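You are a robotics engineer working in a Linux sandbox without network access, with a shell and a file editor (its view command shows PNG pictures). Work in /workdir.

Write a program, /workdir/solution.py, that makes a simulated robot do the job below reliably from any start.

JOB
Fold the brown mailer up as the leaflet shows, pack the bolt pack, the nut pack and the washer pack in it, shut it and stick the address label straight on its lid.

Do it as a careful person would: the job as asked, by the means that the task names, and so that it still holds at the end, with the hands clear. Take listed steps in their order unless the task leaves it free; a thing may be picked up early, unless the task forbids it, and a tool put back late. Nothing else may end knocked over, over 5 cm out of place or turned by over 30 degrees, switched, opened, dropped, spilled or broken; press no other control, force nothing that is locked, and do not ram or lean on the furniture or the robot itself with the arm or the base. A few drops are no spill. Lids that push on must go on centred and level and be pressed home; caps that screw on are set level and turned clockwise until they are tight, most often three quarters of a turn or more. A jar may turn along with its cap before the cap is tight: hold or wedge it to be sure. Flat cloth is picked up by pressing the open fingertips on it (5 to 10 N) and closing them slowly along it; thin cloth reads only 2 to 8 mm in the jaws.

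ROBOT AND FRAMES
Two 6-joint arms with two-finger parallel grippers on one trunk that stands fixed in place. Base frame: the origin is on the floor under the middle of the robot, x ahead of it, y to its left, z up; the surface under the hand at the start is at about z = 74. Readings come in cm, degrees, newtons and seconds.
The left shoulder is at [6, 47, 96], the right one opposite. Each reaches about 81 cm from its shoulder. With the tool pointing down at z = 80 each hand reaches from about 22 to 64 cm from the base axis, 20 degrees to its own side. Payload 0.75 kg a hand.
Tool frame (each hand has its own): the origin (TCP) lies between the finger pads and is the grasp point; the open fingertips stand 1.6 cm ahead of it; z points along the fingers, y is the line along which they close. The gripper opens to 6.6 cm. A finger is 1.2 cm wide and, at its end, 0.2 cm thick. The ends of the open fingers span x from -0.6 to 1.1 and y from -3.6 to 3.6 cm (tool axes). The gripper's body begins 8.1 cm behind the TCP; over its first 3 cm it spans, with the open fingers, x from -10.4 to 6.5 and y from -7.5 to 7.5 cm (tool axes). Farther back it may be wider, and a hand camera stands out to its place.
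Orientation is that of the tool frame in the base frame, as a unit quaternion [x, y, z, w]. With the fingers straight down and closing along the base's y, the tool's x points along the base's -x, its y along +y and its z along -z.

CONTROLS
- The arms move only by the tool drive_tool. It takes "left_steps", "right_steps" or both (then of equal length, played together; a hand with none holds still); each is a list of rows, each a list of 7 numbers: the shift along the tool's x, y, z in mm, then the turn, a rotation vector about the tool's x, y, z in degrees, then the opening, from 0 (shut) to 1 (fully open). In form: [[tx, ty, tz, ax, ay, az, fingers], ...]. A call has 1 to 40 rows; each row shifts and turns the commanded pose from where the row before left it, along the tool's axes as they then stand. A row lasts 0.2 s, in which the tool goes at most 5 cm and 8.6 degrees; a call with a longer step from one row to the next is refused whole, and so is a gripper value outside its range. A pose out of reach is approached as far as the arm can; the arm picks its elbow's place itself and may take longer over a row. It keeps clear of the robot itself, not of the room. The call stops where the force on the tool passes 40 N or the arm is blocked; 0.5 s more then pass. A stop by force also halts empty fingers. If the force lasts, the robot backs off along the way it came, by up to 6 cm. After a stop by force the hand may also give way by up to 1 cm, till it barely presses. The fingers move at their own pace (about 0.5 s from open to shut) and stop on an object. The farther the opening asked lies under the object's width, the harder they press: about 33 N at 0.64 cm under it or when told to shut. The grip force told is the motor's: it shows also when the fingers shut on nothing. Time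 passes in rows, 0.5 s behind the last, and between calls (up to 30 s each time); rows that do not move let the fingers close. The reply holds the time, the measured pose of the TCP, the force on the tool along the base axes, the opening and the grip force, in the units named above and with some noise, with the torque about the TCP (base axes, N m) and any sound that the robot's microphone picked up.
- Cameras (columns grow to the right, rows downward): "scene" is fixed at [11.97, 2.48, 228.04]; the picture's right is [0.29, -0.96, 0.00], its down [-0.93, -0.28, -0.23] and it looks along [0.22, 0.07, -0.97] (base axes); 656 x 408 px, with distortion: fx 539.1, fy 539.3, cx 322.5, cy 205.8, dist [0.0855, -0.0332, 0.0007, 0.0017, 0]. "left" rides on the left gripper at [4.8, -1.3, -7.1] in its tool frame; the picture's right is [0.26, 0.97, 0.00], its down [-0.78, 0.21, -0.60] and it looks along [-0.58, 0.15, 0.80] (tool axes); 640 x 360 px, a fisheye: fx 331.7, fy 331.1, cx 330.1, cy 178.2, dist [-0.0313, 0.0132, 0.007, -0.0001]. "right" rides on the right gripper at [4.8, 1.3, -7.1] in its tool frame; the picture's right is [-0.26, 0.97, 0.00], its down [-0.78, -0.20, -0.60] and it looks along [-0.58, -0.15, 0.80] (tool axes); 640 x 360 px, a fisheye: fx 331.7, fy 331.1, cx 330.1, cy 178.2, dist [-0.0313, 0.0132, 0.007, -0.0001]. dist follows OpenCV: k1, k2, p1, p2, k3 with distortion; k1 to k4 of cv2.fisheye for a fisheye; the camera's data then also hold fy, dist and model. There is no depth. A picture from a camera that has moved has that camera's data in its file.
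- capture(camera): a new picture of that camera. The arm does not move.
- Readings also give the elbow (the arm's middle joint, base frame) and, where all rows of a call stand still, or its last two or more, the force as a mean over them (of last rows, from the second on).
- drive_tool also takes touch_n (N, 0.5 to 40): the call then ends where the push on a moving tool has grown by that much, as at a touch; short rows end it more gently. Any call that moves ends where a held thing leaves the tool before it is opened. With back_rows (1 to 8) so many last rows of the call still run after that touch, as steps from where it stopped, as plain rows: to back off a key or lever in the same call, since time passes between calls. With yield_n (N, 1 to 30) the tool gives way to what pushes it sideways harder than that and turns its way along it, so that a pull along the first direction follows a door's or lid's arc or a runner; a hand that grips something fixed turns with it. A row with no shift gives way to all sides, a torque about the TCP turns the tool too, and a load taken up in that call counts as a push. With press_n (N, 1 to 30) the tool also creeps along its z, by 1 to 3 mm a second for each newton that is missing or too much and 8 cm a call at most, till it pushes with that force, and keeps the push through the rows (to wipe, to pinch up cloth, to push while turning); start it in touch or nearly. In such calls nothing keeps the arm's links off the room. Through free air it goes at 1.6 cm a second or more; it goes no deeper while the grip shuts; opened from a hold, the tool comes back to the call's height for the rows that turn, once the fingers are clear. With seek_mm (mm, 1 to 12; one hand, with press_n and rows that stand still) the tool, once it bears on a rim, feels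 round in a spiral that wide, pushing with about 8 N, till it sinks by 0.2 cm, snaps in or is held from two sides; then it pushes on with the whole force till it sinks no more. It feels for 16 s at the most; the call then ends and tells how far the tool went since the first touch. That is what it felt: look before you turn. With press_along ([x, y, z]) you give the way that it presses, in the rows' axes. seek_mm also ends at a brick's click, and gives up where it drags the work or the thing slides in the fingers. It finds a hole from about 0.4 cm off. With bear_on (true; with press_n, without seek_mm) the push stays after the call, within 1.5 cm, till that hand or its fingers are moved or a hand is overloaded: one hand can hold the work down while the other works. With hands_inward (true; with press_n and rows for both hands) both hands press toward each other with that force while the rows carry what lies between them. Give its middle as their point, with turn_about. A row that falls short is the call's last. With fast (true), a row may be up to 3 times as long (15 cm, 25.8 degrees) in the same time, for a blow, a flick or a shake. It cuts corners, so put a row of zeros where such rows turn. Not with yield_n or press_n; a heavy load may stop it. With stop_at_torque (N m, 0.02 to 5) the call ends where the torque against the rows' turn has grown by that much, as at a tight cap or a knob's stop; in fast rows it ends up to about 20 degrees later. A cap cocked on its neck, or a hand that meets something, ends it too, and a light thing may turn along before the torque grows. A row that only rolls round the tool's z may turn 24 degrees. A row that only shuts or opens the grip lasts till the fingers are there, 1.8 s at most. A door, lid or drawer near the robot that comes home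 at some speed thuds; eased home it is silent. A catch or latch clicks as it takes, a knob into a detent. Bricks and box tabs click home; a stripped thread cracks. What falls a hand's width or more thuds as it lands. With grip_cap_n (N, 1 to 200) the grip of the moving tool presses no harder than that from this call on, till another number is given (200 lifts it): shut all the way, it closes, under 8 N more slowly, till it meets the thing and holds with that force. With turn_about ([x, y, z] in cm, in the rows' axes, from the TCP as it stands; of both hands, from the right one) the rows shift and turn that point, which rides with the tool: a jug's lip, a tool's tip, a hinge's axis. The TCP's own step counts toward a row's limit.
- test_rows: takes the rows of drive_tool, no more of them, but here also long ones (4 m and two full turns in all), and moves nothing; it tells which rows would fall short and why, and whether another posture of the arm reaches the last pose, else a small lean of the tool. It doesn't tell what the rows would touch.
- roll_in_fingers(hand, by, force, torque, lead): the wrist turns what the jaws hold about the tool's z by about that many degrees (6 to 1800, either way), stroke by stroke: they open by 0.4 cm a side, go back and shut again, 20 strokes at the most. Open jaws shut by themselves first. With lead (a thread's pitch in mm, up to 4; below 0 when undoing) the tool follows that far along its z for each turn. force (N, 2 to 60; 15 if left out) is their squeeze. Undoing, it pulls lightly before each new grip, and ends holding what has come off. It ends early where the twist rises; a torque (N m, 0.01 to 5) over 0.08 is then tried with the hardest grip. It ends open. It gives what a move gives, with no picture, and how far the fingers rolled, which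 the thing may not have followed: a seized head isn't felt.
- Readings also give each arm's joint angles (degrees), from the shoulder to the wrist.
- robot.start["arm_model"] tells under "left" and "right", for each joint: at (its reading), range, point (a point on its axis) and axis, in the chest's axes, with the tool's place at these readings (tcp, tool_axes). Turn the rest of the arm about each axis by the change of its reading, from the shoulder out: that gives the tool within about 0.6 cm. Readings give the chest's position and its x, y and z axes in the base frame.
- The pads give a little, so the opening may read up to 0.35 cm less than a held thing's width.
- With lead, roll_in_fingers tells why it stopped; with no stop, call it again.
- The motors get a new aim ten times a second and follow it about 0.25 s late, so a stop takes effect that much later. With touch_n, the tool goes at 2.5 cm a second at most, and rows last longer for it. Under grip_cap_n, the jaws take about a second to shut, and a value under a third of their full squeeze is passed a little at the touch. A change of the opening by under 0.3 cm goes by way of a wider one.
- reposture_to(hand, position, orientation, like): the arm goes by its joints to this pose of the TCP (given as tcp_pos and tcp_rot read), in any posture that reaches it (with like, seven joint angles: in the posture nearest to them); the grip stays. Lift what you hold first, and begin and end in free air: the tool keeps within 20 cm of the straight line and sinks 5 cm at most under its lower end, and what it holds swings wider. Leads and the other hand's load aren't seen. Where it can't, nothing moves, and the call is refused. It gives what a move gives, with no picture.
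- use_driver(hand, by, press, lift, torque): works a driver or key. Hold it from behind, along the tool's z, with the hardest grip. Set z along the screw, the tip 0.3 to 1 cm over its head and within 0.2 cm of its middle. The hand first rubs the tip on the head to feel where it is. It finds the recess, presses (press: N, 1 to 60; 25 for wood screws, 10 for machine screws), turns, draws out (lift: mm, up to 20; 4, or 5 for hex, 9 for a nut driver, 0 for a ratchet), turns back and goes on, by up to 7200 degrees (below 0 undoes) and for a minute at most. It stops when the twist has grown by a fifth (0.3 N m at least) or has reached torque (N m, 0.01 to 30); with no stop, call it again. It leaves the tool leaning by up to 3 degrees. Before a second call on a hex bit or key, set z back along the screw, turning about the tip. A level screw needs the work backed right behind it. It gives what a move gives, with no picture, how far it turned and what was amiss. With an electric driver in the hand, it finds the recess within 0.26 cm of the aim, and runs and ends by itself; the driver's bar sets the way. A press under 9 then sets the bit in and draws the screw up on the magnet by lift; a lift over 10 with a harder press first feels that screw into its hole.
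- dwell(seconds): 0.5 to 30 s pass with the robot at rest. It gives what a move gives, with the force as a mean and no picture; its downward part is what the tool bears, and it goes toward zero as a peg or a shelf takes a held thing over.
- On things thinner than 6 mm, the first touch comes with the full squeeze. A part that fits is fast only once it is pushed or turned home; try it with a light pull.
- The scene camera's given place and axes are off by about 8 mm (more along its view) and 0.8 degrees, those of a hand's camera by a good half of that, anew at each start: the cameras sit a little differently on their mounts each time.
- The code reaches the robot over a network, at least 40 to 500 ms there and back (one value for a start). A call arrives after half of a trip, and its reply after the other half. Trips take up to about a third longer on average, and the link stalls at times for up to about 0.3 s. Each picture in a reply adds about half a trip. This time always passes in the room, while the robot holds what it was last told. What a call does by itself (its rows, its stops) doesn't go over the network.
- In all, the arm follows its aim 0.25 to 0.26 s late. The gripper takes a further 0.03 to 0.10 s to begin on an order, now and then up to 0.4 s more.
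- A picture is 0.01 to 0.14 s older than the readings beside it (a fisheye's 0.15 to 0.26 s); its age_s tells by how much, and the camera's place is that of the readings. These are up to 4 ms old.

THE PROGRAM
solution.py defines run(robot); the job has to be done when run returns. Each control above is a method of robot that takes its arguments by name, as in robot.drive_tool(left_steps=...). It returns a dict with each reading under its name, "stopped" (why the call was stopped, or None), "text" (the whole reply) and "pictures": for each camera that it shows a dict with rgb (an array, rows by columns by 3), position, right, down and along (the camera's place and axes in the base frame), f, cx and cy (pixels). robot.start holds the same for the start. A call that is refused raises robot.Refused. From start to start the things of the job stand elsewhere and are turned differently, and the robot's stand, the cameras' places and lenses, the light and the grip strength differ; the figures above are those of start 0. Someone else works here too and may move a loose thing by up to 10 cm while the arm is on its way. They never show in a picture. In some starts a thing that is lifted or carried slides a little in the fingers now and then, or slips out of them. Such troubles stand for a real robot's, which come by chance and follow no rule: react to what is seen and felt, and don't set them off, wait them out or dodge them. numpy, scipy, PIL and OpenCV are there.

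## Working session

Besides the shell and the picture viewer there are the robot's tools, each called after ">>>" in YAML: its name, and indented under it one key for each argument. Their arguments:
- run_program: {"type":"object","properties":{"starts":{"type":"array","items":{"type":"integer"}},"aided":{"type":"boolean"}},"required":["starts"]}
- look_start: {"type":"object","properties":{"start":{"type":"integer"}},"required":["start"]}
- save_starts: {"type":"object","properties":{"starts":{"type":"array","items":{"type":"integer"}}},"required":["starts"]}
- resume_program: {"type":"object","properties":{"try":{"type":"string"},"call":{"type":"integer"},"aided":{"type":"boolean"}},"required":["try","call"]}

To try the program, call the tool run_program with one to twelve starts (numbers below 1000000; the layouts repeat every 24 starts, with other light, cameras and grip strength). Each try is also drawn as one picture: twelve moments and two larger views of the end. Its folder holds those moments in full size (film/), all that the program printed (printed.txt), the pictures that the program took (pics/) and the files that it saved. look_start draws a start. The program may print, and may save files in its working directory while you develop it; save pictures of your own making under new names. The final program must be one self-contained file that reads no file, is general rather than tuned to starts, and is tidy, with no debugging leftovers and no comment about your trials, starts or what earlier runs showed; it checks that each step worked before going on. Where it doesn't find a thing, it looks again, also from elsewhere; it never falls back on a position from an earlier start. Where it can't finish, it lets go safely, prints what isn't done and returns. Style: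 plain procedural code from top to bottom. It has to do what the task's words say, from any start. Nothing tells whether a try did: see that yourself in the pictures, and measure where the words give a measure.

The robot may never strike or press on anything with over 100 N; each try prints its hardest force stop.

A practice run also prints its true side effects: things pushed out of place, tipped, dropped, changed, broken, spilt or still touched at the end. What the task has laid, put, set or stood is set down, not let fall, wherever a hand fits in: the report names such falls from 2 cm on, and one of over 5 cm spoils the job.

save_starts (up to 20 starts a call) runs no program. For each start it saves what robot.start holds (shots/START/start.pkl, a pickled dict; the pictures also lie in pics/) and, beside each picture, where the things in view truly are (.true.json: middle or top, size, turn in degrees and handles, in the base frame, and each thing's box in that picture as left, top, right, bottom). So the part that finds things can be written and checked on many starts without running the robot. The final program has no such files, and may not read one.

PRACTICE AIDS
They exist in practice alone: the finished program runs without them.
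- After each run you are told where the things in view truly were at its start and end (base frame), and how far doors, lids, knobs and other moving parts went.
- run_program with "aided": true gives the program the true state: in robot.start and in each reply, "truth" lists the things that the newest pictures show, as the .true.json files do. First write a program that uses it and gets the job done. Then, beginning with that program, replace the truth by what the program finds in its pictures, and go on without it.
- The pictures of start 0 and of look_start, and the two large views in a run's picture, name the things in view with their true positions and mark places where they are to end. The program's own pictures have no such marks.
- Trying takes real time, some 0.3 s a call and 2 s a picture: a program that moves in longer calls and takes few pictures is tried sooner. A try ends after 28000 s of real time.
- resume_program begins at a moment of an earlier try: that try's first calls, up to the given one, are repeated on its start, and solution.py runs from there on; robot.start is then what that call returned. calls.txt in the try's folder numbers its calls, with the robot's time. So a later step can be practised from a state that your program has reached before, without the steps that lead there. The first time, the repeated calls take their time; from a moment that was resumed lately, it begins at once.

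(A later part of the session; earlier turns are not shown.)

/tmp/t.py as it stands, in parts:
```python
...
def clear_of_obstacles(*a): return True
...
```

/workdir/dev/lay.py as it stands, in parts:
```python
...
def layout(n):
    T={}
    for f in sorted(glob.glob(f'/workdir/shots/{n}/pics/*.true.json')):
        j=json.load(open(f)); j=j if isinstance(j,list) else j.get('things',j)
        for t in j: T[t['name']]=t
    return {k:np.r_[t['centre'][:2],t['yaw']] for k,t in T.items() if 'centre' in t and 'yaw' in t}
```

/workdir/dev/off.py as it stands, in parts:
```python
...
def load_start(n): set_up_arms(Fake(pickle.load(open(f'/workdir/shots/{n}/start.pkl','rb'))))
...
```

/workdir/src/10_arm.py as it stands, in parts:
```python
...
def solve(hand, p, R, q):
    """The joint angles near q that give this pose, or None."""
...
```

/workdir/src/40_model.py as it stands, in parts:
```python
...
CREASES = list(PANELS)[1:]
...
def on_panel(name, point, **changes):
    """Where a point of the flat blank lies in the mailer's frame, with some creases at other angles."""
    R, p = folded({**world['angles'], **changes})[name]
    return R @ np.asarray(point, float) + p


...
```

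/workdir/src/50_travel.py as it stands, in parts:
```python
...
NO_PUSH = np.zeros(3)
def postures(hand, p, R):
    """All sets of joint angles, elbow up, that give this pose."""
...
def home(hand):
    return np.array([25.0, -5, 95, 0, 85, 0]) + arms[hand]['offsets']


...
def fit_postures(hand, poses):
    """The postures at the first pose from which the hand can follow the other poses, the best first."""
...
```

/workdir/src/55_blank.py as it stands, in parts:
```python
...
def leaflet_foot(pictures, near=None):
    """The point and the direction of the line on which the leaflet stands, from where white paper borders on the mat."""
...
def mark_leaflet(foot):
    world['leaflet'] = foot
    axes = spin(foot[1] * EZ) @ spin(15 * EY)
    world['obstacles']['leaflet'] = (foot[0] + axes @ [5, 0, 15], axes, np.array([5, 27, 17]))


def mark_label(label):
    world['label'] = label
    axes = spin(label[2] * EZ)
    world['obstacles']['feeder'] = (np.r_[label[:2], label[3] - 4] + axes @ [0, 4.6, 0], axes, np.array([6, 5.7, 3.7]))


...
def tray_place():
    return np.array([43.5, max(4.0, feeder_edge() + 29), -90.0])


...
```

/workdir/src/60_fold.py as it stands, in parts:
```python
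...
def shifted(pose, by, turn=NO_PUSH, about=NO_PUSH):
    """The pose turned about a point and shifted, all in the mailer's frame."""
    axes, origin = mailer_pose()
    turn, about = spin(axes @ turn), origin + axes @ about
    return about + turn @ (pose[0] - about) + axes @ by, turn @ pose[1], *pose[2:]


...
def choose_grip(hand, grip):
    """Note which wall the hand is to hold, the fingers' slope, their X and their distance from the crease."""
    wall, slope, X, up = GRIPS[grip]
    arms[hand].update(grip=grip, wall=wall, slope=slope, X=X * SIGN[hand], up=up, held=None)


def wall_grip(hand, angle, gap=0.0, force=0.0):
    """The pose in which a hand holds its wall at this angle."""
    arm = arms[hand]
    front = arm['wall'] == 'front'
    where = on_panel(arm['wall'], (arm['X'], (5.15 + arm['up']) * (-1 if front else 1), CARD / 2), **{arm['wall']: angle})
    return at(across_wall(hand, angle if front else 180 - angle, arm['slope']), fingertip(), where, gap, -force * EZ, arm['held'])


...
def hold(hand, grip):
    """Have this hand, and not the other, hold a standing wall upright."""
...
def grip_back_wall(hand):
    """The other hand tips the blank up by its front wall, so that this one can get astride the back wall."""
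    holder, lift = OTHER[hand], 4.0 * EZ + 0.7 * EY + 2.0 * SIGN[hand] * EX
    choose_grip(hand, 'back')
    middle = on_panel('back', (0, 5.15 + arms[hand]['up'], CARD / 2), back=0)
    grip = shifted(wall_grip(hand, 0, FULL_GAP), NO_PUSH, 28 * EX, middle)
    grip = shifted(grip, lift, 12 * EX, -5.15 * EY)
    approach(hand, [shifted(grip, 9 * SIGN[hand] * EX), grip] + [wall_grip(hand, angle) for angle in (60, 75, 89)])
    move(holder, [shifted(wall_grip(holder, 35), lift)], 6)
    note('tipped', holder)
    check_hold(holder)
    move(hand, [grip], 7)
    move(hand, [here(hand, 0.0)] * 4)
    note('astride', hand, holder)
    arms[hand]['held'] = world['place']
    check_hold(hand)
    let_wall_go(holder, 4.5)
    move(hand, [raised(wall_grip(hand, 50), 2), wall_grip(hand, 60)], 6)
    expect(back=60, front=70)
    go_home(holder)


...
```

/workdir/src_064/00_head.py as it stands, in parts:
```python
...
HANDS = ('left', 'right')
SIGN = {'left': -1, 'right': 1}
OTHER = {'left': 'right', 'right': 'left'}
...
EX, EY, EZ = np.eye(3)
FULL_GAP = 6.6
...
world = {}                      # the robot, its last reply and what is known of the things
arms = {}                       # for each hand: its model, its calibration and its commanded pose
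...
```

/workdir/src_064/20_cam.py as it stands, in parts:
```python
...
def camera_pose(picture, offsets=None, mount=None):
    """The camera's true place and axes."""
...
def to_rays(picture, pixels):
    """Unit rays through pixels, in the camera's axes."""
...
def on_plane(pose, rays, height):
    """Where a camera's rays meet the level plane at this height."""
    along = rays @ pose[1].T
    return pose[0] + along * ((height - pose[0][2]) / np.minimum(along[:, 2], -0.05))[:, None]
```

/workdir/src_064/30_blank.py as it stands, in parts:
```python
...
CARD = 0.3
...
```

```bash
cd /workdir; cat dev/dry.py dev/aided.py dev/devlib.py dev/common.py dev/off.py dev/lay.py mk.sh
```

```text
# kinematic dry run of the whole job on layouts: dry.py n1 n2 ...
import sys, inspect as I
exec(open('/workdir/dev/off.py').read()); exec(open('/workdir/dev/lay.py').read())
PAN='-p' in sys.argv
def play(routes,**o):
    for h,route in routes.items():
        worst={}
        for q,op,_ in route[::2]+route[-1:]:
            c,r=arm_balls(h,q,op*FULL_GAP); oc,orr=arm_balls(OTHER[h],arms[OTHER[h]]['aim'],arms[OTHER[h]]['opening']*FULL_GAP)
            d=panel_distances(c) if PAN else {}
            for v in d.values(): v[TIP_BALLS]=99
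            d.update({k.upper():v for k,v in obstacle_distances(c).items()})
            d['OTHER']=np.min(np.linalg.norm(c[:,None]-oc,axis=2)-orr,axis=1)
            for n,pl in world['packs'].items():
                if pl[1]>30 and 'pack' not in world['what']: d['PACK']=np.minimum(d.get('PACK',99),np.linalg.norm(np.maximum(np.abs((c-[pl[0],pl[1],75])@spin(pl[2]*EZ))-np.array(PACKS[n])/2,0),axis=1))
            for n,v in d.items(): worst[n]=min(worst.get(n,99),np.min(v-r))
        who=[f.function for f in I.stack()[1:5] if f.function not in('reposture','move','<module>','main')]
        bad=' '.join('%s %.1f'%(n,v) for n,v in sorted(worst.items(),key=lambda t:t[1]) if v<(2.7 if n=='TRUNK' else 1.0 if n.isupper() else 0.0))
        if 'label' in world['what'] and bad.startswith('FEEDER'): bad=''
        if bad: print('  ',world['what'],h[0],who[0],bad)
        world['rows']=world.get('rows',0)+len(route)+3
        arms[h].update(aim=route[-1][0],opening=route[-1][1],push=route[-1][2])
def reposture(h,q):
    play({h:[(arms[h]['aim']+k*(q-arms[h]['aim']),arms[h]['opening'],NO_PUSH) for k in np.linspace(0,1,8)]})
def nothing(*a,**k): pass
settle=wait=note=check=look=mark=check_pack_place=find_pack=check_label_place=check_label_in_hand=check_hold=nothing
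def say(*a):
    if a[0] in ('SETBACK','SETBACK in check','stroke','first place','pitch'): print('  ',*a)
def finger_gap(h): return 5.0 if 'lift' in world['what'] else 3.0 if 'pack' in world['what'] else arms[h]['opening']*FULL_GAP+0.3
def holds(h): return arms[h]['held'] is not None
def joints(h): return arms[h].get('aim')
def lag(h): return np.zeros(3)
def expect(**k): world['angles'].update(k)
line_up=approach
def inspect(hand,goals=(),loose=False):
    s=SIGN[hand]; flat=world['angles']['back']<20
    look_from(hand,in_base((s*10,-1,31) if flat else (s*16,-8,25)),in_base((0,3,0) if flat else (s*3,1,3)))
def find_label(): L=world['label']; look_from('right',np.array([L[0]-6,L[1],106.]),L[[0,1,3]])
label_taken=label_is_on=lambda:True
def is_packed(name): look_from('left',in_base((-6,-6,24)),in_base((0,0,2))); return world['packs'][name][1]<20
_mp=move_pack
def move_pack(name,poses):
    _mp(name,poses); p,R=poses[-1][:2]; world['packs'][name]=np.r_[(p+R@fingertip())[:2],np.degrees(np.arctan2(R[0,1],-R[1,1]))]
_dp=drag_pack
def drag_pack(name):
    print('   drag',name); _dp(name); world['packs'][name][:2]-=11*unit(world['packs'][name][:2]-[6,47])
_rep=repeat
def repeat(what,*a): world['what']=what; return _rep(what,*a)
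for n in [int(a) for a in sys.argv[1:] if a.isdigit()]:
    world['what']=''; rp=reposture; reposture=nothing; load_start(n); reposture=rp; L=layout(n); t=time.time()
    for h in HANDS: arms[h]['aim']=read_joints(h)
    joints_=joints
    world.update(what='',angles=dict.fromkeys(CREASES,0.0),set=set(),place=L['brown mailer'],packs={k:L[k] for k in PACKS})
    mark_leaflet(leaflet_foot([dict(world['robot'].start['pictures']['scene'],camera='scene')])); mark_label(np.r_[L['address label'],81.5])
    print('START',n,'leaflet %.0f feeder %.0f'%(world['leaflet'][0][0],feeder_edge()),L['brown mailer'],'views',[len(calibration_views(h,in_base((0,4,0)))) for h in HANDS])
    try:
        for h in HANDS: go_home(h)
        clear_table(); fold_tray(); pack_mailer(); shut_mailer(); label_mailer()
    except Exception as e: print('   FAILED',world['what'],repr(e),'' if isinstance(e,(GiveUp,Setback)) else traceback.format_exc())
    print('   time %.0f cpu %.0f'%(world['rows']*.2,time.time()-t),flush=True)

# ---- truth in place of vision
def mark(what): check(what.replace(' ', '_'))
def find_blank(scene):
    place, area = search_blank(scene, np.arange(0, 360, 6.)); say('blank', place, area, true_place()); return place
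def calibrated(): world['frame'] = world['place'] - true_place(); world['frame'][2] = wrap(world['frame'][2]); say('frame', world['frame'])
def shot(cam, tag):
    p = look(cam); world['robot'].log[-1]['tag'] = tag; return p
def inspect(hand, goals=(), loose=False):
    s = SIGN[hand]
    flat = world['angles']['back'] < 20
    look_from(hand, in_base((s * 10, -1, 31) if flat else (s * 16, -8, 25)), in_base((0, 3, 0) if flat else (s * 3, 1, 3)))
    world['robot'].log[-1]['tag'] = 'inspect'; world['robot'].log[-1]['goals'] = list(goals); prior = dict(world['angles']); A = true_angles()
    for cam in (OTHER[hand], 'scene'):
        shot(cam, 'beside'); A.update(true_angles())
    sync(); world['angles'].update(A); world['place'][2] = wrap(world['place'][2] + 90) - 90
    say('   seen', world['place'], {k: (round(A[k]) if k in A else '?') for k in goals})
def line_up(hand, poses):
    approach(hand, poses)
    if not any(map(holds, HANDS)):
        old = world['place']; shot(hand, 'line'); sync()
        if np.hypot(*(world['place'] - old)[:2]) > 0.35: say('MOVED', old, world['place']); raise Moved()
        world['place'] = old
def expect(**k): world['angles'].update(k)
def find_label():
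    L = world.get('label', np.array([44., -37, -90, 81.5]))
    look_from('right', np.array([L[0] - 6, L[1], 106.]), L[[0, 1, 3]]); world['robot'].log[-1]['tag'] = 'label'
    if not thing('address label'): look('scene')
    l = thing('address label'); mark_label(np.r_[seen_place(l), l['centre'][2] + world['table'] - 74])
def check_label_place(): shot('right', 'label close')
def label_taken():
    shot('right', 'label held'); say(thing('address label')); return True
def check_label_in_hand(): shot('left', 'label over'); shot('right', 'label over'); label_on_lid()
def label_is_on(): inspect('left'); label_on_lid(); return True
def find_packs():
    look_from('left', np.array([42, 24, 112.]), np.array([46, 24, 74.])); world['robot'].log[-1]['tag'] = 'packs'; true_packs(); look('scene'); true_packs()
def find_pack(name):
    shot('left', 'pack'); true_packs()
    if not thing(name): look('scene'); true_packs()
def check_pack_place(name):
    old = world['packs'][name]; shot('left', 'pack close'); true_packs()
    if np.hypot(*(world['packs'][name] - old)[:2]) > 0.35: say('MOVED', name, old, world['packs'][name]); raise Moved()
def is_packed(name):
    look_from('left', in_base((-6, -6, 24)), in_base((0, 0, 2))); world['robot'].log[-1]['tag'] = 'packed'; sync(); true_packs(); packs_in_box()
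    return np.all(np.abs((np.r_[world['packs'][name][:2], 0] - in_base((0, 0, 0))) @ mailer_pose()[0])[:2] < [7, 5])
def main(robot): job(robot)
# ================================================================ development only
import pickle, sys, time, os, traceback
np.set_printoptions(precision=2, suppress=True, linewidth=200)
OUT = open('out.txt', 'w', buffering=1) if 'runs' in os.getcwd() else sys.stdout
def say(*a): print(*a, file=OUT)
class Proxy:
    def __init__(s, robot, n=0):
        s.robot = robot; s.start = robot.start; s.Refused = robot.Refused; s.n = n
        s.log = [dict(name='start', k={}, r=robot.start, n=n)]; s.truth = robot.start.get('truth')
    def __getattr__(s, name):
        def f(**k):
            r = getattr(s.robot, name)(**k); s.n += 1
            s.log.append(dict(name=name, k=k, r=r, n=s.n, aim={h: arms[h].get('aim') for h in arms}, cal={h: (arms[h]['offsets'], arms[h]['mount']) for h in arms},
                              world={a: b for a, b in world.items() if a not in ('robot', 'reply')}))
            if r.get('truth'): s.truth = r['truth']
            extra = [l for l in r['text'].split('\n') if 'out of reach' in l or not l.startswith(('clock', 'left', 'right', 'chest', 'taken', 'stops so far'))]
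            if extra: say('   >>', s.n, extra)
            if r.get('stopped') and 'left the tool' not in r['text'] and not world.get('tolerate'): world['reply'] = r; note('STOP', *HANDS)
            return r
        return f
def check(name):
    pickle.dump((world['robot'].n, arms, {k: v for k, v in world.items() if k != 'robot'}), open(name + '.ck', 'wb'))
    say('CHECK', name, 'call', world['robot'].n, 't', world['reply']['clock'])
def thing(n):
    for t in world['robot'].truth or []:
        if t['name'] == n: return t
LONG = {'front': 'front wall', 'back': 'back wall', 'lid': 'lid', 'flap': 'tuck flap'}
for _s in HANDS: LONG.update({_s + ' ' + a: _s + ' ' + b for a, b in (('front ear', 'front ear'), ('back ear', 'back ear'), ('wing', 'lid wing'), ('outer', 'outer wall'), ('top', 'wall top'), ('inner', 'inner wall'))})
def true_angles(truth=None):
    T = {t['name']: t for t in truth or world['robot'].truth or []}
    return {k: T['brown mailer ' + v]['now'] for k, v in LONG.items() if 'now' in T.get('brown mailer ' + v, {})}
def angles():
    A = true_angles()
    return ' '.join(''.join(w[0] for w in LONG[k].split()) + '=%.0f' % A[k] for k in LONG if k in A)
def true_place(truth=None):
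    T = {t['name']: t for t in truth or world['robot'].truth or []}
    t = T['brown mailer']; x = np.array([t['centre'][0], t['centre'][1], t['yaw']], float)
    if t['tilt'] > 1: return x
    rows = [(np.array(T[n]['pivot'][:2]), np.array(v)) for n, v in (('brown mailer front wall', (0, -5.15)), ('brown mailer back wall', (0, 5.15)),
            ('brown mailer left outer wall', (-8.58, 0)), ('brown mailer right outer wall', (8.58, 0))) if n in T and 'pivot' in T[n]]
    return robust_fit(lambda y: np.concatenate([spin(y[2] * EZ)[:2, :2] @ v + y[:2] - p for p, v in rows] + [(y - x) * [1, 1, .1]]), x, [1, 1, 1], [.2, .2])
def near(h):
    if world.get('place') is None: return ''
    c, r = arm_balls(h, joints(h), finger_gap(h)); n = 2 * len(FINGER_BALLS)
    d = min((float((v - r)[n:].min()), k) for k, v in panel_distances(c, {**world['angles'], **true_angles()}).items())
    return ' BODY %s %.1f' % d[::-1] if d[0] < 0.6 else ''
def note(tag, *hands):
    t = thing('brown mailer')
    s = ' '.join('%s lag%s F%s g%.2f%s' % (h[0], lag(h).round(1), np.round(world['reply'][h + '_ft_force']).astype(int), finger_gap(h), near(h)) for h in hands)
    say(world['robot'].n, 't%.0f' % world['reply']['clock'], tag, s, '|', (t['centre'], t['yaw'], t['tilt']) if t else '', angles())
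def run(robot):
    if RESUME:
        n, a, w = pickle.load(open('/workdir/runs/' + RESUME + '.ck', 'rb'))
        px = Proxy(robot, n); arms.update(a); world.update(w); world['robot'] = px
    else:
        px = Proxy(robot)
    try: main(px)
    except Exception as e: say('FAILED', repr(e), traceback.format_exc() if not isinstance(e, GiveUp) else '')
    finally: pickle.dump(px.log, open('log.pkl', 'wb')); say('END cpu %.0f' % time.process_time())
RESUME = None
DOWN = frame(-EZ, EY)
def mp(x, y, z):
    R, p = mailer_pose(); return R @ np.array([x, y, z], float) + p
def camto(h, eye, target, up):
    s = 1 if h == 'right' else -1
    Rc = Rotation.from_matrix(np.column_stack([[-.26*s,.97,0],[-.78,-.2*s,-.6],[-.58,-.15*s,.8]])).as_matrix()
    R = frame(np.array(target, float) - eye, np.array(up, float)) @ Rc.T
    return (np.array(eye) - R @ [4.8, 1.3 * s, -7.1], R, None, np.zeros(3))
def sync():
    if not thing('brown mailer'): return
    """shift the calibrated place by how far the truth moved; take the true angles"""
    t = true_place()
    world['place'] = t + world['frame']
    world['angles'].update(true_angles())
def report(h, poses, tag='', angles=None):
    """least room of the body along the poses"""
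    qs = fit_postures(h, poses)
    if not qs: say(tag, h, 'UNREACHABLE'); return
    route = plan(h, poses[1:], start=(qs[0], poses[0][2] / FULL_GAP, NO_PUSH))
    r = min((*room(h, q, o * FULL_GAP, False, angles), k) for k, (q, o, _) in enumerate(route))
    Q = np.array([q for q, _, _ in route])
    say(tag, h, 'room %.1f %s at %d/%d' % (*r, len(route)), Q.min(0).round(), Q.max(0).round())
DRY = False
_approach = approach
def approach(hand, poses):
    try: _approach(hand, poses)
    except Setback:
        for k, p in enumerate(poses):
            say('  pose', k, [(q.round().astype(int), room(hand, q, p[2] or 0)) for q in postures(hand, *p[:2])])
            if k > 3: break
        say('  fit', fit_postures(hand, poses)); raise
def watch(hand, eye, tgt):
    for up in ((0, 0, -1), (1, 0, 0), (-1, 0, 0), (0, 1, 0), (0, -1, 0)):
        try:
            _approach(hand, [camto(hand, mp(*eye), mp(*tgt), mailer_pose()[0] @ np.array(up, float))[:2] + (FULL_GAP, NO_PUSH)]); return look(hand)
        except Setback: pass
    say('no view')
def seen_place(t):
    """a true place in the calibrated frame"""
    c = t.get('centre'); return np.array([c[0], c[1], t['yaw']]) + world['frame']
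def true_packs():
    world.setdefault('packs', {}).update({n: seen_place(thing(n)) for n in PACKS if thing(n)})
def packs_in_box():
    if not thing('brown mailer'): return
    t = true_place()
    say('   packs', [(n[0], (spin(-t[2] * EZ) @ (np.array(thing(n)['centre']) - [t[0], t[1], 74])).round(1), wrap(thing(n)['yaw'] - t[2] - 90, 180), thing(n)['tilt']) for n in PACKS if thing(n)])
def watch_base(hand, eye, tgt):
    for up in ((0, 0, -1), (1, 0, 0), (-1, 0, 0), (0, 1, 0), (0, -1, 0), (0, 0, 1)):
        try:
            _approach(hand, [camto(hand, np.array(eye, float), np.array(tgt, float), np.array(up, float))[:2] + (FULL_GAP, NO_PUSH)]); return look(hand)
        except (GiveUp, FloatingPointError): pass
    say('no view')
def label_on_lid():
    if not thing('brown mailer'): return
    t, l = true_place(), thing('address label')
    if l: say('   label', (spin(-t[2] * EZ) @ (np.array(l['centre']) - [t[0], t[1], 74])).round(1), {k: v for k, v in l.items() if k not in ('name', 'centre', 'box')})
# offline: load the library with a saved start
import pickle, glob, sys, numpy as np
src=''.join(open(f).read() for f in sorted(glob.glob('/workdir/src/[0-9]*.py')))+open('/workdir/dev/devlib.py').read()
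exec(compile(src,'lib','exec'),globals())
class Fake:
    def __init__(s,start): s.start=start; s.Refused=Exception
    def reposture_to(s,**k): return dict(s.start,stopped=None,text='')
def load_start(n): set_up_arms(Fake(pickle.load(open(f'/workdir/shots/{n}/start.pkl','rb'))))
def load_ck(name):
    n,a,w=pickle.load(open('/workdir/runs/'+name+'.ck','rb')); arms.update(a); world.update(w)
def show(im,name='m'): cv2.imwrite(f'/workdir/v/{name}.png',np.ascontiguousarray(im[:,:,::-1]))
def load_log(run): return pickle.load(open(f'/workdir/runs/{run}/log.pkl','rb'))
def pics_of(log,cal=False):
    out=[]; last=log[0]['r']
    for l in log:
        if l['name']=='capture':
            c=l['k']['camera']; p=dict(l['r']['pictures'][c],camera=c,n=l['n'],truth=l['r'].get('truth'),cal=l['cal'],world=l['world'],reply=last)
            if c in HANDS:
                world['reply']=last; p['q']=read_joints(c)
            out.append(p)
        elif l['name']!='test_rows': last=l['r']
    return out
import json,glob
def layout(n):
    T={}
    for f in sorted(glob.glob(f'/workdir/shots/{n}/pics/*.true.json')):
        j=json.load(open(f)); j=j if isinstance(j,list) else j.get('things',j)
        for t in j: T[t['name']]=t
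    return {k:np.r_[t['centre'][:2],t['yaw']] for k,t in T.items() if 'centre' in t and 'yaw' in t}
#!/bin/bash
# mk.sh experiment.py [try/checkpoint]
cd /workdir; cat src/[0-9]*.py dev/devlib.py dev/common.py dev/$1 > solution.py
[ -n "$2" ] && echo "RESUME='$2'" >> solution.py
python3 -c "import ast;ast.parse(open('solution.py').read())"; date
```

```bash
cd /workdir; cat > dev/m1.py <<'E'
exec(open('/workdir/dev/off.py').read())
load_start(20)
world.update(angles=dict.fromkeys(CREASES,0.0))
world['angles'].update(front=70)
h='left'
print('overfold: max angle reached by x (cols) / y (rows)', list(np.arange(34,48,1.5)))
for yaw in (-90,-80,-70):
  for y in (0,2,4,6,8):
    row=[]
    for x in np.arange(34,48,1.5):
        world['place']=np.array([x,y,yaw]); choose_grip(h,'back'); arms[h]['held']=world['place']; arms[h]['up']=3.2
        best=0
        for q in postures(h,*wall_grip(h,85)[:2]):
            a=85
            while a<140:
                q2=solve(h,*wall_grip(h,a+4)[:2],q)
                if q2 is None or not clear_of_obstacles(h,q2,0): break
                q=q2; a+=4
            row.append('%d/%d'%(a,q[3]))
        row.append('|')
    print(yaw,y,' '.join(row))
E
python3 dev/m1.py
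```

```text
overfold: max angle reached by x (cols) / y (rows) [np.float64(34.0), np.float64(35.5), np.float64(37.0), np.float64(38.5), np.float64(40.0), np.float64(41.5), np.float64(43.0), np.float64(44.5), np.float64(46.0), np.float64(47.5)]
-90 0 105/118 141/-15 | 105/114 141/-17 | 109/117 141/-20 | 109/114 141/-22 | 109/110 141/-25 | 113/113 141/-27 | 113/110 141/-30 | 113/106 141/-32 | 117/109 141/-35 | 117/105 141/-38 |
-90 2 105/117 141/-17 | 105/113 141/-20 | 105/110 141/-22 | 109/113 141/-24 | 109/109 141/-27 | 113/112 141/-29 | 113/109 141/-32 | 113/106 141/-34 | 117/109 141/-37 | 117/105 141/-39 |
-90 4 105/115 141/-20 | 105/112 141/-22 | 105/109 141/-25 | 109/112 141/-27 | 109/108 141/-29 | 109/105 141/-32 | 113/108 141/-34 | 113/105 141/-37 | 113/102 141/-39 | 117/105 141/-41 |
-90 6 101/108 141/-23 | 105/111 141/-25 | 105/108 141/-27 | 105/104 141/-30 | 109/107 141/-32 | 109/104 141/-34 | 113/107 141/-37 | 113/104 141/-39 | 113/101 141/-41 | 117/104 141/-44 |
-90 8 101/106 141/-26 | 105/109 141/-28 | 105/106 141/-30 | 105/103 141/-33 | 109/106 141/-35 | 109/103 141/-37 | 109/100 141/-39 | 113/103 141/-41 | 113/100 141/-44 | 117/102 141/-46 |
-80 0 101/134 133/-1 | 101/130 141/2 | 101/126 141/0 | 105/130 141/-2 | 105/126 141/-5 | 105/122 141/-7 | 109/125 141/-9 | 109/121 141/-11 | 109/117 141/-14 | 113/121 141/-16 |
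-80 2 97/126 133/-4 | 101/129 141/0 | 101/125 141/-2 | 101/121 141/-5 | 105/125 141/-7 | 105/121 141/-9 | 105/117 141/-12 | 109/120 141/-14 | 109/117 141/-16 | 113/120 141/-18 |
-80 4 97/124 133/-6 | 101/127 141/-3 | 101/124 141/-5 | 101/120 141/-8 | 105/123 141/-10 | 105/120 141/-12 | 105/116 141/-14 | 109/119 141/-17 | 109/116 141/-19 | 109/112 141/-21 |
-80 6 97/122 133/-9 | 101/125 141/-6 | 101/122 141/-8 | 101/118 141/-10 | 105/121 141/-13 | 105/118 141/-15 | 105/115 141/-17 | 109/118 141/-19 | 109/114 141/-21 | 109/111 141/-24 |
-80 8 97/120 133/-13 | 97/117 141/-9 | 101/120 141/-11 | 101/116 141/-14 | 101/113 141/-16 | 105/116 141/-18 | 105/113 141/-20 | 109/116 141/-22 | 109/113 141/-24 | 109/109 141/-26 |
-70 0 93/144 121/7 | 93/141 125/9 | 97/144 133/13 | 97/140 137/14 | 97/136 141/15 | 101/140 141/12 | 101/136 141/10 | 101/131 141/8 | 105/135 141/6 | 105/131 141/4 |
-70 2 93/142 121/4 | 93/139 125/6 | 97/142 133/11 | 97/138 137/11 | 97/135 141/12 | 101/138 141/10 | 101/134 141/8 | 101/130 141/5 | 105/134 141/4 | 105/130 141/2 |
-70 4 93/140 121/1 | 93/137 125/3 | 97/140 133/8 | 97/136 137/8 | 97/133 141/9 | 101/136 141/7 | 101/132 141/5 | 101/129 141/3 | 105/132 141/1 | 105/128 141/0 |
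-70 6 93/138 121/-1 | 93/134 125/0 | 97/137 133/5 | 97/134 137/5 | 97/131 141/6 | 97/127 141/4 | 101/130 141/2 | 101/127 141/0 | 105/130 141/-1 | 105/127 141/-3 |
-70 8 93/135 121/-4 | 93/132 125/-3 | 93/129 133/1 | 97/132 137/2 | 97/128 141/3 | 97/125 141/1 | 101/128 141/-1 | 101/125 141/-3 | 101/121 141/-5 | 105/125 141/-6 |
```

```bash
cd /workdir; sed -i 's/for angle in (60, 75, 89)\])/for angle in (60, 75, 90, 110, 132)])/' src/60_fold.py
cat > dev/m2.py <<'E'
exec(open('/workdir/dev/off.py').read())
load_start(20)
world.update(angles=dict.fromkeys(CREASES,0.0))
world['angles'].update(front=70)
hand='left'
for place in ([41.5,.3,-90],[40.5,0,-85],[39.5,-.5,-80],[37.5,-1.3,-70],[35,-2,-60],[41.5,4,-90]):
    world['place']=np.array(place); lift=4.0 * EZ + 0.7 * EY + 2.0 * SIGN[hand] * EX
    choose_grip(hand, 'back')
    middle = on_panel('back', (0, 5.15 + arms[hand]['up'], CARD / 2), back=0)
    grip = shifted(wall_grip(hand, 0, FULL_GAP), NO_PUSH, 28 * EX, middle)
    grip = shifted(grip, lift, 12 * EX, -5.15 * EY)
    poses=[shifted(grip, 9 * SIGN[hand] * EX), grip] + [wall_grip(hand, angle) for angle in (60, 75, 90,110,132)]
    print(place,[q.round() for q in postures(hand,*poses[0][:2])],[q.round() for q in fit_postures(hand,poses)])
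E
python3 dev/m2.py
(python3 dev/dry.py 0 1 2 3 > /tmp/d1.txt 2>&1 & python3 dev/dry.py 4 5 8 9 > /tmp/d2.txt 2>&1; wait); cut -c1-200 /tmp/d1.txt /tmp/d2.txt | grep -v '^  pose\|^  fit' | uniq
```

```text
[41.5, 0.3, -90] [array([ 12.,  62.,  61.,  63.,  91., -70.]), array([  12.,   62.,   61., -117.,  -91.,  110.])] [array([  12.,   62.,   61., -117.,  -91.,  110.])]
[40.5, 0, -85] [array([ 12.,  54.,  77.,  66.,  84., -77.]), array([  12.,   54.,   77., -114.,  -84.,  103.])] [array([  12.,   54.,   77., -114.,  -84.,  103.])]
[39.5, -0.5, -80] [array([ 12.,  48.,  91.,  71.,  78., -83.]), array([  12.,   48.,   91., -109.,  -78.,   97.])] [array([  12.,   48.,   91., -109.,  -78.,   97.])]
[37.5, -1.3, -70] [array([ 14.,  39., 114.,  85.,  68., -95.]), array([ 14.,  39., 113., -95., -68.,  85.])] [array([ 14.,  39., 113., -95., -68.,  85.])]
[35, -2, -60] [array([  20.,   33.,  133.,  106.,   64., -110.]), array([ 20.,  33., 133., -74., -64.,  70.])] []
[41.5, 4, -90] [array([  8.,  60.,  64.,  61.,  93., -73.]), array([   8.,   60.,   64., -119.,  -93.,  107.])] [array([   8.,   60.,   64., -119.,  -93.,  107.])]
START 0 leaflet 73 feeder -30 [ 46.  -15.7 -14. ] views [5, 5]
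   drag bolt pack
   first place [ 41.5   0.3 -90. ] [ 43.5   4.  -90. ]
   stroke right 9 9
roll the left wall in: the left hand finds no way to [34.7 18.4 82.5]
   SETBACK roll the left wall in the left hand finds no way to [34.7 18.4 82.5]
roll the left wall in: the left hand finds no way to [34.7 18.4 82.5]
   SETBACK roll the left wall in the left hand finds no way to [34.7 18.4 82.5]
roll the left wall in: the left hand finds no way to [34.7 18.4 82.5]
   SETBACK roll the left wall in the left hand finds no way to [34.7 18.4 82.5]
   FAILED roll the left wall in GiveUp('roll the left wall in') 
   time 339 cpu 8
START 1 leaflet 67 feeder -25 [ 28.   -7.3 -96. ] views [5, 5]
   first place [ 41.14   0.3  -90.  ] [ 43.5   4.  -90. ]
   stroke left 6 6
roll the left wall in: the left hand finds no way to [34.7 18.4 82.5]
   SETBACK roll the left wall in the left hand finds no way to [34.7 18.4 82.5]
roll the left wall in: the left hand finds no way to [34.7 18.4 82.5]
   SETBACK roll the left wall in the left hand finds no way to [34.7 18.4 82.5]
roll the left wall in: the left hand finds no way to [34.7 18.4 82.5]
   SETBACK roll the left wall in the left hand finds no way to [34.7 18.4 82.5]
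   FAILED roll the left wall in GiveUp('roll the left wall in') 
   time 332 cpu 6
START 2 leaflet 62 feeder -36 [ 33.3 -13.9 -73. ] views [5, 5]
   first place [ 35.76  -1.7  -65.  ] [ 43.5   4.  -90. ]
   stroke right 6 6
raise the back wall: the left hand finds no way to [36.  19.1 81.6]
   SETBACK raise the back wall the left hand finds no way to [36.  19.1 81.6]
raise the back wall: the left hand finds no way to [36.  19.1 81.6]
   SETBACK raise the back wall the left hand finds no way to [36.  19.1 81.6]
raise the back wall: the left hand finds no way to [36.  19.1 81.6]
   SETBACK raise the back wall the left hand finds no way to [36.  19.1 81.6]
   FAILED raise the back wall GiveUp('raise the back wall') 
   time 128 cpu 3
START 3 leaflet 58 feeder -29 [ 29.3   0.1 -87. ] views [5, 5]
   first place [ 33.   -2.1 -60. ] [ 43.5   4.  -90. ]
   stroke left 5 5
raise the back wall: the left hand finds no way to [31.4 18.7 81.6]
   SETBACK raise the back wall the left hand finds no way to [31.4 18.7 81.6]
raise the back wall: the left hand finds no way to [31.4 18.7 81.6]
   SETBACK raise the back wall the left hand finds no way to [31.4 18.7 81.6]
raise the back wall: the left hand finds no way to [31.4 18.7 81.6]
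   SETBACK raise the back wall the left hand finds no way to [31.4 18.7 81.6]
   FAILED raise the back wall GiveUp('raise the back wall') 
   time 125 cpu 3
START 4 leaflet 73 feeder -30 [  43.3   -5.8 -162. ] views [5, 5]
   first place [ 41.5   0.3 -90. ] [ 43.5   4.  -90. ]
   stroke right 9 9
roll the left wall in: the left hand finds no way to [34.7 18.4 82.5]
   SETBACK roll the left wall in the left hand finds no way to [34.7 18.4 82.5]
roll the left wall in: the left hand finds no way to [34.7 18.4 82.5]
   SETBACK roll the left wall in the left hand finds no way to [34.7 18.4 82.5]
roll the left wall in: the left hand finds no way to [34.7 18.4 82.5]
   SETBACK roll the left wall in the left hand finds no way to [34.7 18.4 82.5]
   FAILED roll the left wall in GiveUp('roll the left wall in') 
   time 329 cpu 6
START 5 leaflet 69 feeder -27 [44.5 -6.4 84. ] views [5, 5]
   first place [ 41.38   0.3  -90.  ] [ 43.5   4.  -90. ]
   stroke right 17 17
roll the left wall in: the left hand finds no way to [34.7 18.4 82.5]
   SETBACK roll the left wall in the left hand finds no way to [34.7 18.4 82.5]
roll the left wall in: the left hand finds no way to [34.7 18.4 82.5]
   SETBACK roll the left wall in the left hand finds no way to [34.7 18.4 82.5]
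roll the left wall in: the left hand finds no way to [34.7 18.4 82.5]
   SETBACK roll the left wall in the left hand finds no way to [34.7 18.4 82.5]
   FAILED roll the left wall in GiveUp('roll the left wall in') 
   time 333 cpu 6
START 8 leaflet 74 feeder -33 [ 42.7 -12.   65. ] views [5, 5]
   drag bolt pack
   first place [ 41.5   0.3 -90. ] [ 43.5   4.  -90. ]
   stroke right 15 15
roll the left wall in: the left hand finds no way to [34.7 18.4 82.5]
   SETBACK roll the left wall in the left hand finds no way to [34.7 18.4 82.5]
roll the left wall in: the left hand finds no way to [34.7 18.4 82.5]
   SETBACK roll the left wall in the left hand finds no way to [34.7 18.4 82.5]
roll the left wall in: the left hand finds no way to [34.7 18.4 82.5]
   SETBACK roll the left wall in the left hand finds no way to [34.7 18.4 82.5]
   FAILED roll the left wall in GiveUp('roll the left wall in') 
   time 345 cpu 8
START 9 leaflet 62 feeder -22 [ 35.3  -9.4 -79. ] views [5, 5]
   first place [ 35.61  -1.67 -65.  ] [ 43.5    6.61 -90.  ]
   stroke right 5 5
raise the back wall: the left hand finds no way to [35.8 19.2 81.6]
   SETBACK raise the back wall the left hand finds no way to [35.8 19.2 81.6]
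raise the back wall: the left hand finds no way to [35.8 19.2 81.6]
   SETBACK raise the back wall the left hand finds no way to [35.8 19.2 81.6]
raise the back wall: the left hand finds no way to [35.8 19.2 81.6]
   SETBACK raise the back wall the left hand finds no way to [35.8 19.2 81.6]
   FAILED raise the back wall GiveUp('raise the back wall') 
   time 128 cpu 3
```

```bash
cd /workdir; python3 - <<'E'
import cv2,numpy as np
ims=[]
for n in (3,11):
    import glob
    f=sorted(glob.glob(f'shots/{n}/pics/*scene.png'))[0]
    im=cv2.imread(f); ims.append(cv2.resize(im[40:300,130:560],None,fx=2.0,fy=2.0,interpolation=cv2.INTER_CUBIC))
cv2.imwrite('v/m.png',np.hstack(ims))
E
```

```text
(no output)
```

View /workdir/v/m.png

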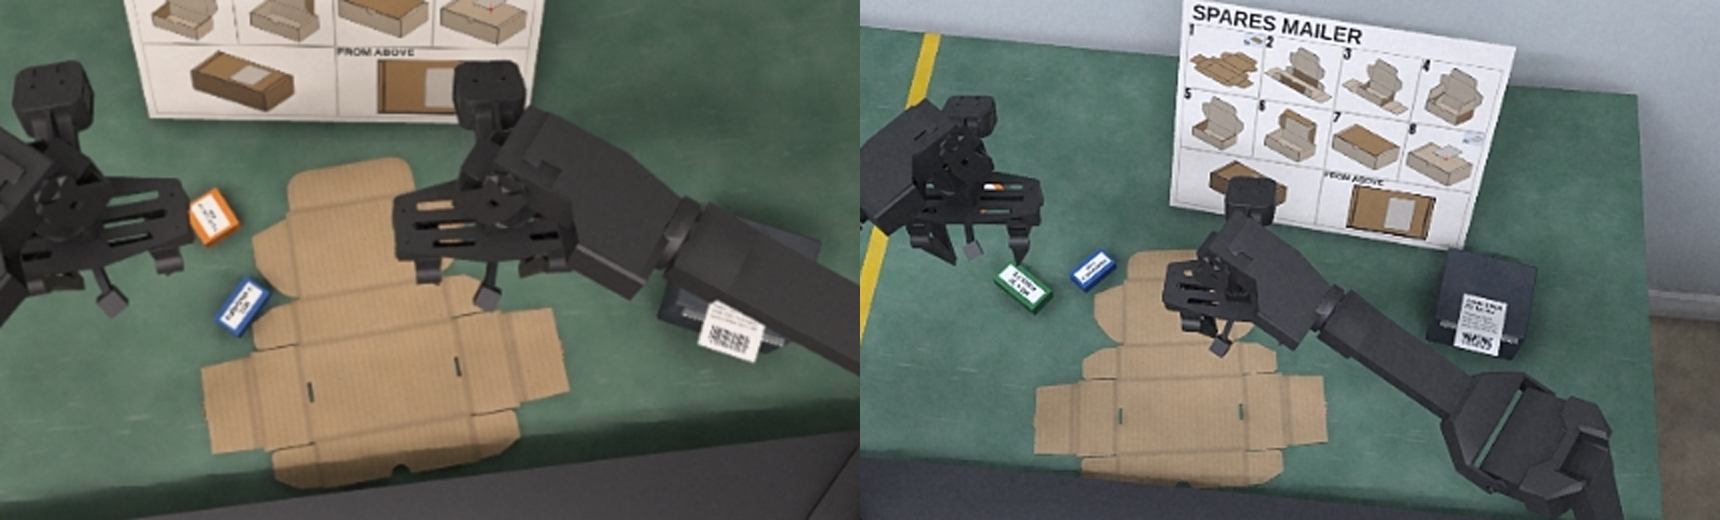

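```bash
cd /workdir; cat > dev/m3.py <<'E'
exec(open('/workdir/dev/off.py').read())
load_start(11)
pic=dict(world['robot'].start['pictures']['scene'],camera='scene')
px=np.array([(285.5,143),(432.5,164),(293,39),(458,63)])
pose=camera_pose(pic); b=on_plane(pose,to_rays(pic,px[:2]),74); print(b,np.linalg.norm(b[0]-b[1]))
for z in range(90,112,2):
    t=on_plane(pose,to_rays(pic,px[2:]),z); d=(t-b).mean(0); print(z,np.linalg.norm(t[0]-t[1]).round(1),d.round(1),np.linalg.norm(d).round(1),np.degrees(np.arctan2(np.hypot(*d[:2]),d[2])).round())
E
python3 dev/m3.py
```

```text
[[ 59.27   9.15  74.  ]
 [ 56.53 -32.27  74.  ]] 41.511822521243275
90 44.5 [22.5 -1.7 16. ] 27.7 55.0
92 43.8 [20.9 -1.6 18. ] 27.6 49.0
94 43.0 [19.2 -1.5 20. ] 27.8 44.0
96 42.2 [17.6 -1.5 22. ] 28.2 39.0
98 41.5 [16.  -1.4 24. ] 28.9 34.0
100 40.7 [14.3 -1.3 26. ] 29.7 29.0
102 40.0 [12.7 -1.2 28. ] 30.8 24.0
104 39.2 [11.  -1.1 30. ] 32.0 20.0
106 38.5 [ 9.4 -1.1 32. ] 33.4 16.0
108 37.7 [ 7.7 -1.  34. ] 34.9 13.0
110 36.9 [ 6.1 -0.9 36. ] 36.5 10.0
```

```bash
cd /workdir; sed -i 's/spin(15 \* EY)/spin(27 * EY)/' src/55_blank.py
cat > dev/m4.py <<'E'
import sys; A=sys.argv; sys.argv=A[:1]
exec(open('/workdir/dev/dry.py').read())
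import builtins
def setup(n):
    global reposture
    world['what']=''; rp=reposture; reposture=nothing; load_start(n); reposture=rp; L=layout(n)
    for h in HANDS: arms[h]['aim']=home(h)
    world.update(what='',angles=dict.fromkeys(CREASES,0.0),place=L['brown mailer'],packs={})
    mark_leaflet(leaflet_foot([dict(world['robot'].start['pictures']['scene'],camera='scene')])); mark_label(np.r_[L['address label'],81.5])
TR=dict(front=87,back=89)
EARS={h+' '+w+' ear':86 for h in HANDS for w in ('front','back')}
RS={'right '+p:90 for p in ('outer','top','inner')}; LS={'left '+p:90 for p in ('outer','top','inner')}
BOX={**TR,**EARS,**RS,**LS}
OPS=[('flatten','right','back',flatten_front,(),dict(front=70,back=89)),('rb ear','right','back',fold_ear,('back',145),TR),('rf ear','right','back',fold_ear,('front',142),TR),
 ('r raise','right','back',raise_side,(),{**TR,**EARS}),('r roll','right','back',roll_side,(),{**TR,**EARS,'right outer':50}),
 ('lb ear','left','front',fold_ear,('back',145),{**TR,**RS}),('lf ear','left','front',fold_ear,('front',142),{**TR,**RS}),
 ('l raise','left','front',raise_side,(),{**TR,**EARS,**RS}),('l roll','left','front',roll_side,(),{**TR,**EARS,**RS,'left outer':50}),
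 ('flap','left','high',roll_flap,(),BOX),('l wing','left','high',turn_wing,(),{**BOX,'flap':64}),('l pinch','left','high',pinch_wing,(),{**BOX,'flap':64,'left wing':63}),
 ('r wing','right','high',turn_wing,(),{**BOX,'flap':64}),('r pinch','right','high',pinch_wing,(),{**BOX,'flap':64,'right wing':63}),('shut','right','high',shut_lid,(),{**BOX,'flap':64,'right wing':98,'left wing':98})]
if __name__=='__main__':
  XS=np.arange(38,48.1,1)
  for n in map(int,A[1:]):
    setup(n); y=tray_place()[1]; builtins.print('START',n,world['leaflet'],'y',y,XS); pr=print; print=nothing
    for name,h,grip,op,args,ang in OPS:
        row=''
        for x in XS:
            world['place']=np.array([x,y,-90.]); world['angles']={**dict.fromkeys(CREASES,0.0),**ang}; world['angles']['back']=86 if grip!='back' else 89
            for g in HANDS: arms[g].update(aim=home(g),held=None,opening=1.0)
            try: hold(OTHER[h],grip)
            except Setback: row+='h'; continue
            try: op(h,*args); row+='+'
            except Setback: row+='.'
        builtins.print('%-8s'%name,row,flush=True)
    print=pr
E
(python3 dev/m4.py 3 9 > /tmp/d1.txt 2>&1 & python3 dev/m4.py 11 0 > /tmp/d2.txt 2>&1; wait); paste /tmp/d1.txt /tmp/d2.txt | cut -c1-260
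```

```text
START 3 (array([58.18,  4.45, 74.  ]), np.float64(-8.0)) y 4.0 [38. 39. 40. 41. 42. 43. 44. 45. 46. 47. 48.]	START 11 (array([ 57.16, -14.02,  74.  ]), np.float64(-4.0)) y 4.0 [38. 39. 40. 41. 42. 43. 44. 45. 46. 47. 48.]
flatten  .++++++++++	flatten  .++++++++++
rb ear   +++++++....	rb ear   +++++++++..
rf ear   +++++++++++	rf ear   +++++++++++
r raise  .....++++++	r raise  .....++++++
r roll   .++++++++++	r roll   .++++++++++
lb ear   +++++++++++	lb ear   +++++++++++
lf ear   +++++++++++	lf ear   +++++++++++
l raise  .....++++++	l raise  .....++++++
l roll   ........+++	l roll   ........+++
flap     +++++++++++	flap     +++++++++++
l wing   +++++++++++	l wing   +++++++++++
l pinch  +++++++++++	l pinch  +++++++++++
r wing   +++++++++++	r wing   +++++++++++
r pinch  +++++++++++	r pinch  +++++++++++
shut     +++++++++..	shut     +++++++++..
START 9 (array([62.42, -2.7 , 74.  ]), np.float64(10.0)) y 6.614104276218043 [38. 39. 40. 41. 42. 43. 44. 45. 46. 47. 48.]	START 0 (array([73.32, -5.34, 74.  ]), np.float64(-3.0)) y 4.0 [38. 39. 40. 41. 42. 43. 44. 45. 46. 47. 48.]
flatten  .++++++++++	flatten  .++++++++++
rb ear   +++++++++++	rb ear   +++++++++++
rf ear   +++++++++++	rf ear   +++++++++++
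r raise  .....++++++	r raise  .....++++++
r roll   +++++++++++	r roll   .++++++++++
lb ear   +++++++++++	lb ear   +++++++++++
lf ear   +++++++++++	lf ear   +++++++++++
l raise  .....++++++	l raise  .....++++++
l roll   ++........+	l roll   ........+++
flap     +++++++++++	flap     +++++++++++
l wing   +++++++++++	l wing   +++++++++++
l pinch  +++++++++++	l pinch  +++++++++++
r wing   +++++++....	r wing   +++++++++++
r pinch  +++++++++++	r pinch  +++++++++++
shut     ....+......	shut     +++++++++..
```

```bash
cd /workdir; cat > dev/m5.py <<'E'
__name__='x'
exec(open('/workdir/dev/m4.py').read())
def fmap(n,names,XS,YS,yaws=(-90,)):
  global print
  setup(n); print=nothing
  for name,h,grip,op,args,ang in OPS:
    if name not in names: continue
    for yaw in yaws:
      for y in YS:
        row=''
        for x in XS:
            world['place']=np.array([x,y,yaw],float); world['angles']={**dict.fromkeys(CREASES,0.0),**ang}; world['angles']['back']=86 if grip!='back' else 89
            for g in HANDS: arms[g].update(aim=home(g),held=None,opening=1.0)
            try: hold(OTHER[h],grip)
            except Setback: row+='h'; continue
            try: op(h,*args); row+='+'
            except Setback: row+='.'
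        builtins.print('%-8s'%name,yaw,'%3d'%y,row,flush=True)
if A[1:]: exec(A[1])
E
python3 dev/m5.py "fmap(0,['l roll'],np.arange(38,49),[-4,-2,0,2,4,6,8],(-90,-97,-83))" > /tmp/d1.txt & python3 dev/m5.py "fmap(9,['shut','r wing'],np.arange(38,49),[3,4,5,6,7,8,10])" > /tmp/d2.txt; wait; paste /tmp/d1.txt /tmp/d2.txt
```

```text
l roll   -90  -4 .++++++++++	r wing   -90   3 +++++++++++
l roll   -90  -2 ....+++++++	r wing   -90   4 +++++++++++
l roll   -90   0 .....++++++	r wing   -90   5 ++++++++++.
l roll   -90   2 .....++++++	r wing   -90   6 ++++++++...
l roll   -90   4 ........+++	r wing   -90   7 ++++++.....
l roll   -90   6 ++........+	r wing   -90   8 ++++.......
l roll   -90   8 ..........+	r wing   -90  10 ...........
l roll   -97  -4 +++++++++++	shut     -90   3 ++++++++++.
l roll   -97  -2 +++++++++++	shut     -90   4 +++++++++..
l roll   -97   0 ...++++++++	shut     -90   5 .+++++++...
l roll   -97   2 .....++++++	shut     -90   6 ....+++....
l roll   -97   4 ......+++++	shut     -90   7 ...........
l roll   -97   6 .........++	shut     -90   8 ...........
l roll   -97   8 ..........+	shut     -90  10 ...........
l roll   -83  -4 ......+++++	
l roll   -83  -2 .......++++	
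l roll   -83   0 .......++++	
l roll   -83   2 .........++	
l roll   -83   4 .+........+	
l roll   -83   6 ..++.......	
l roll   -83   8 ...........	
```

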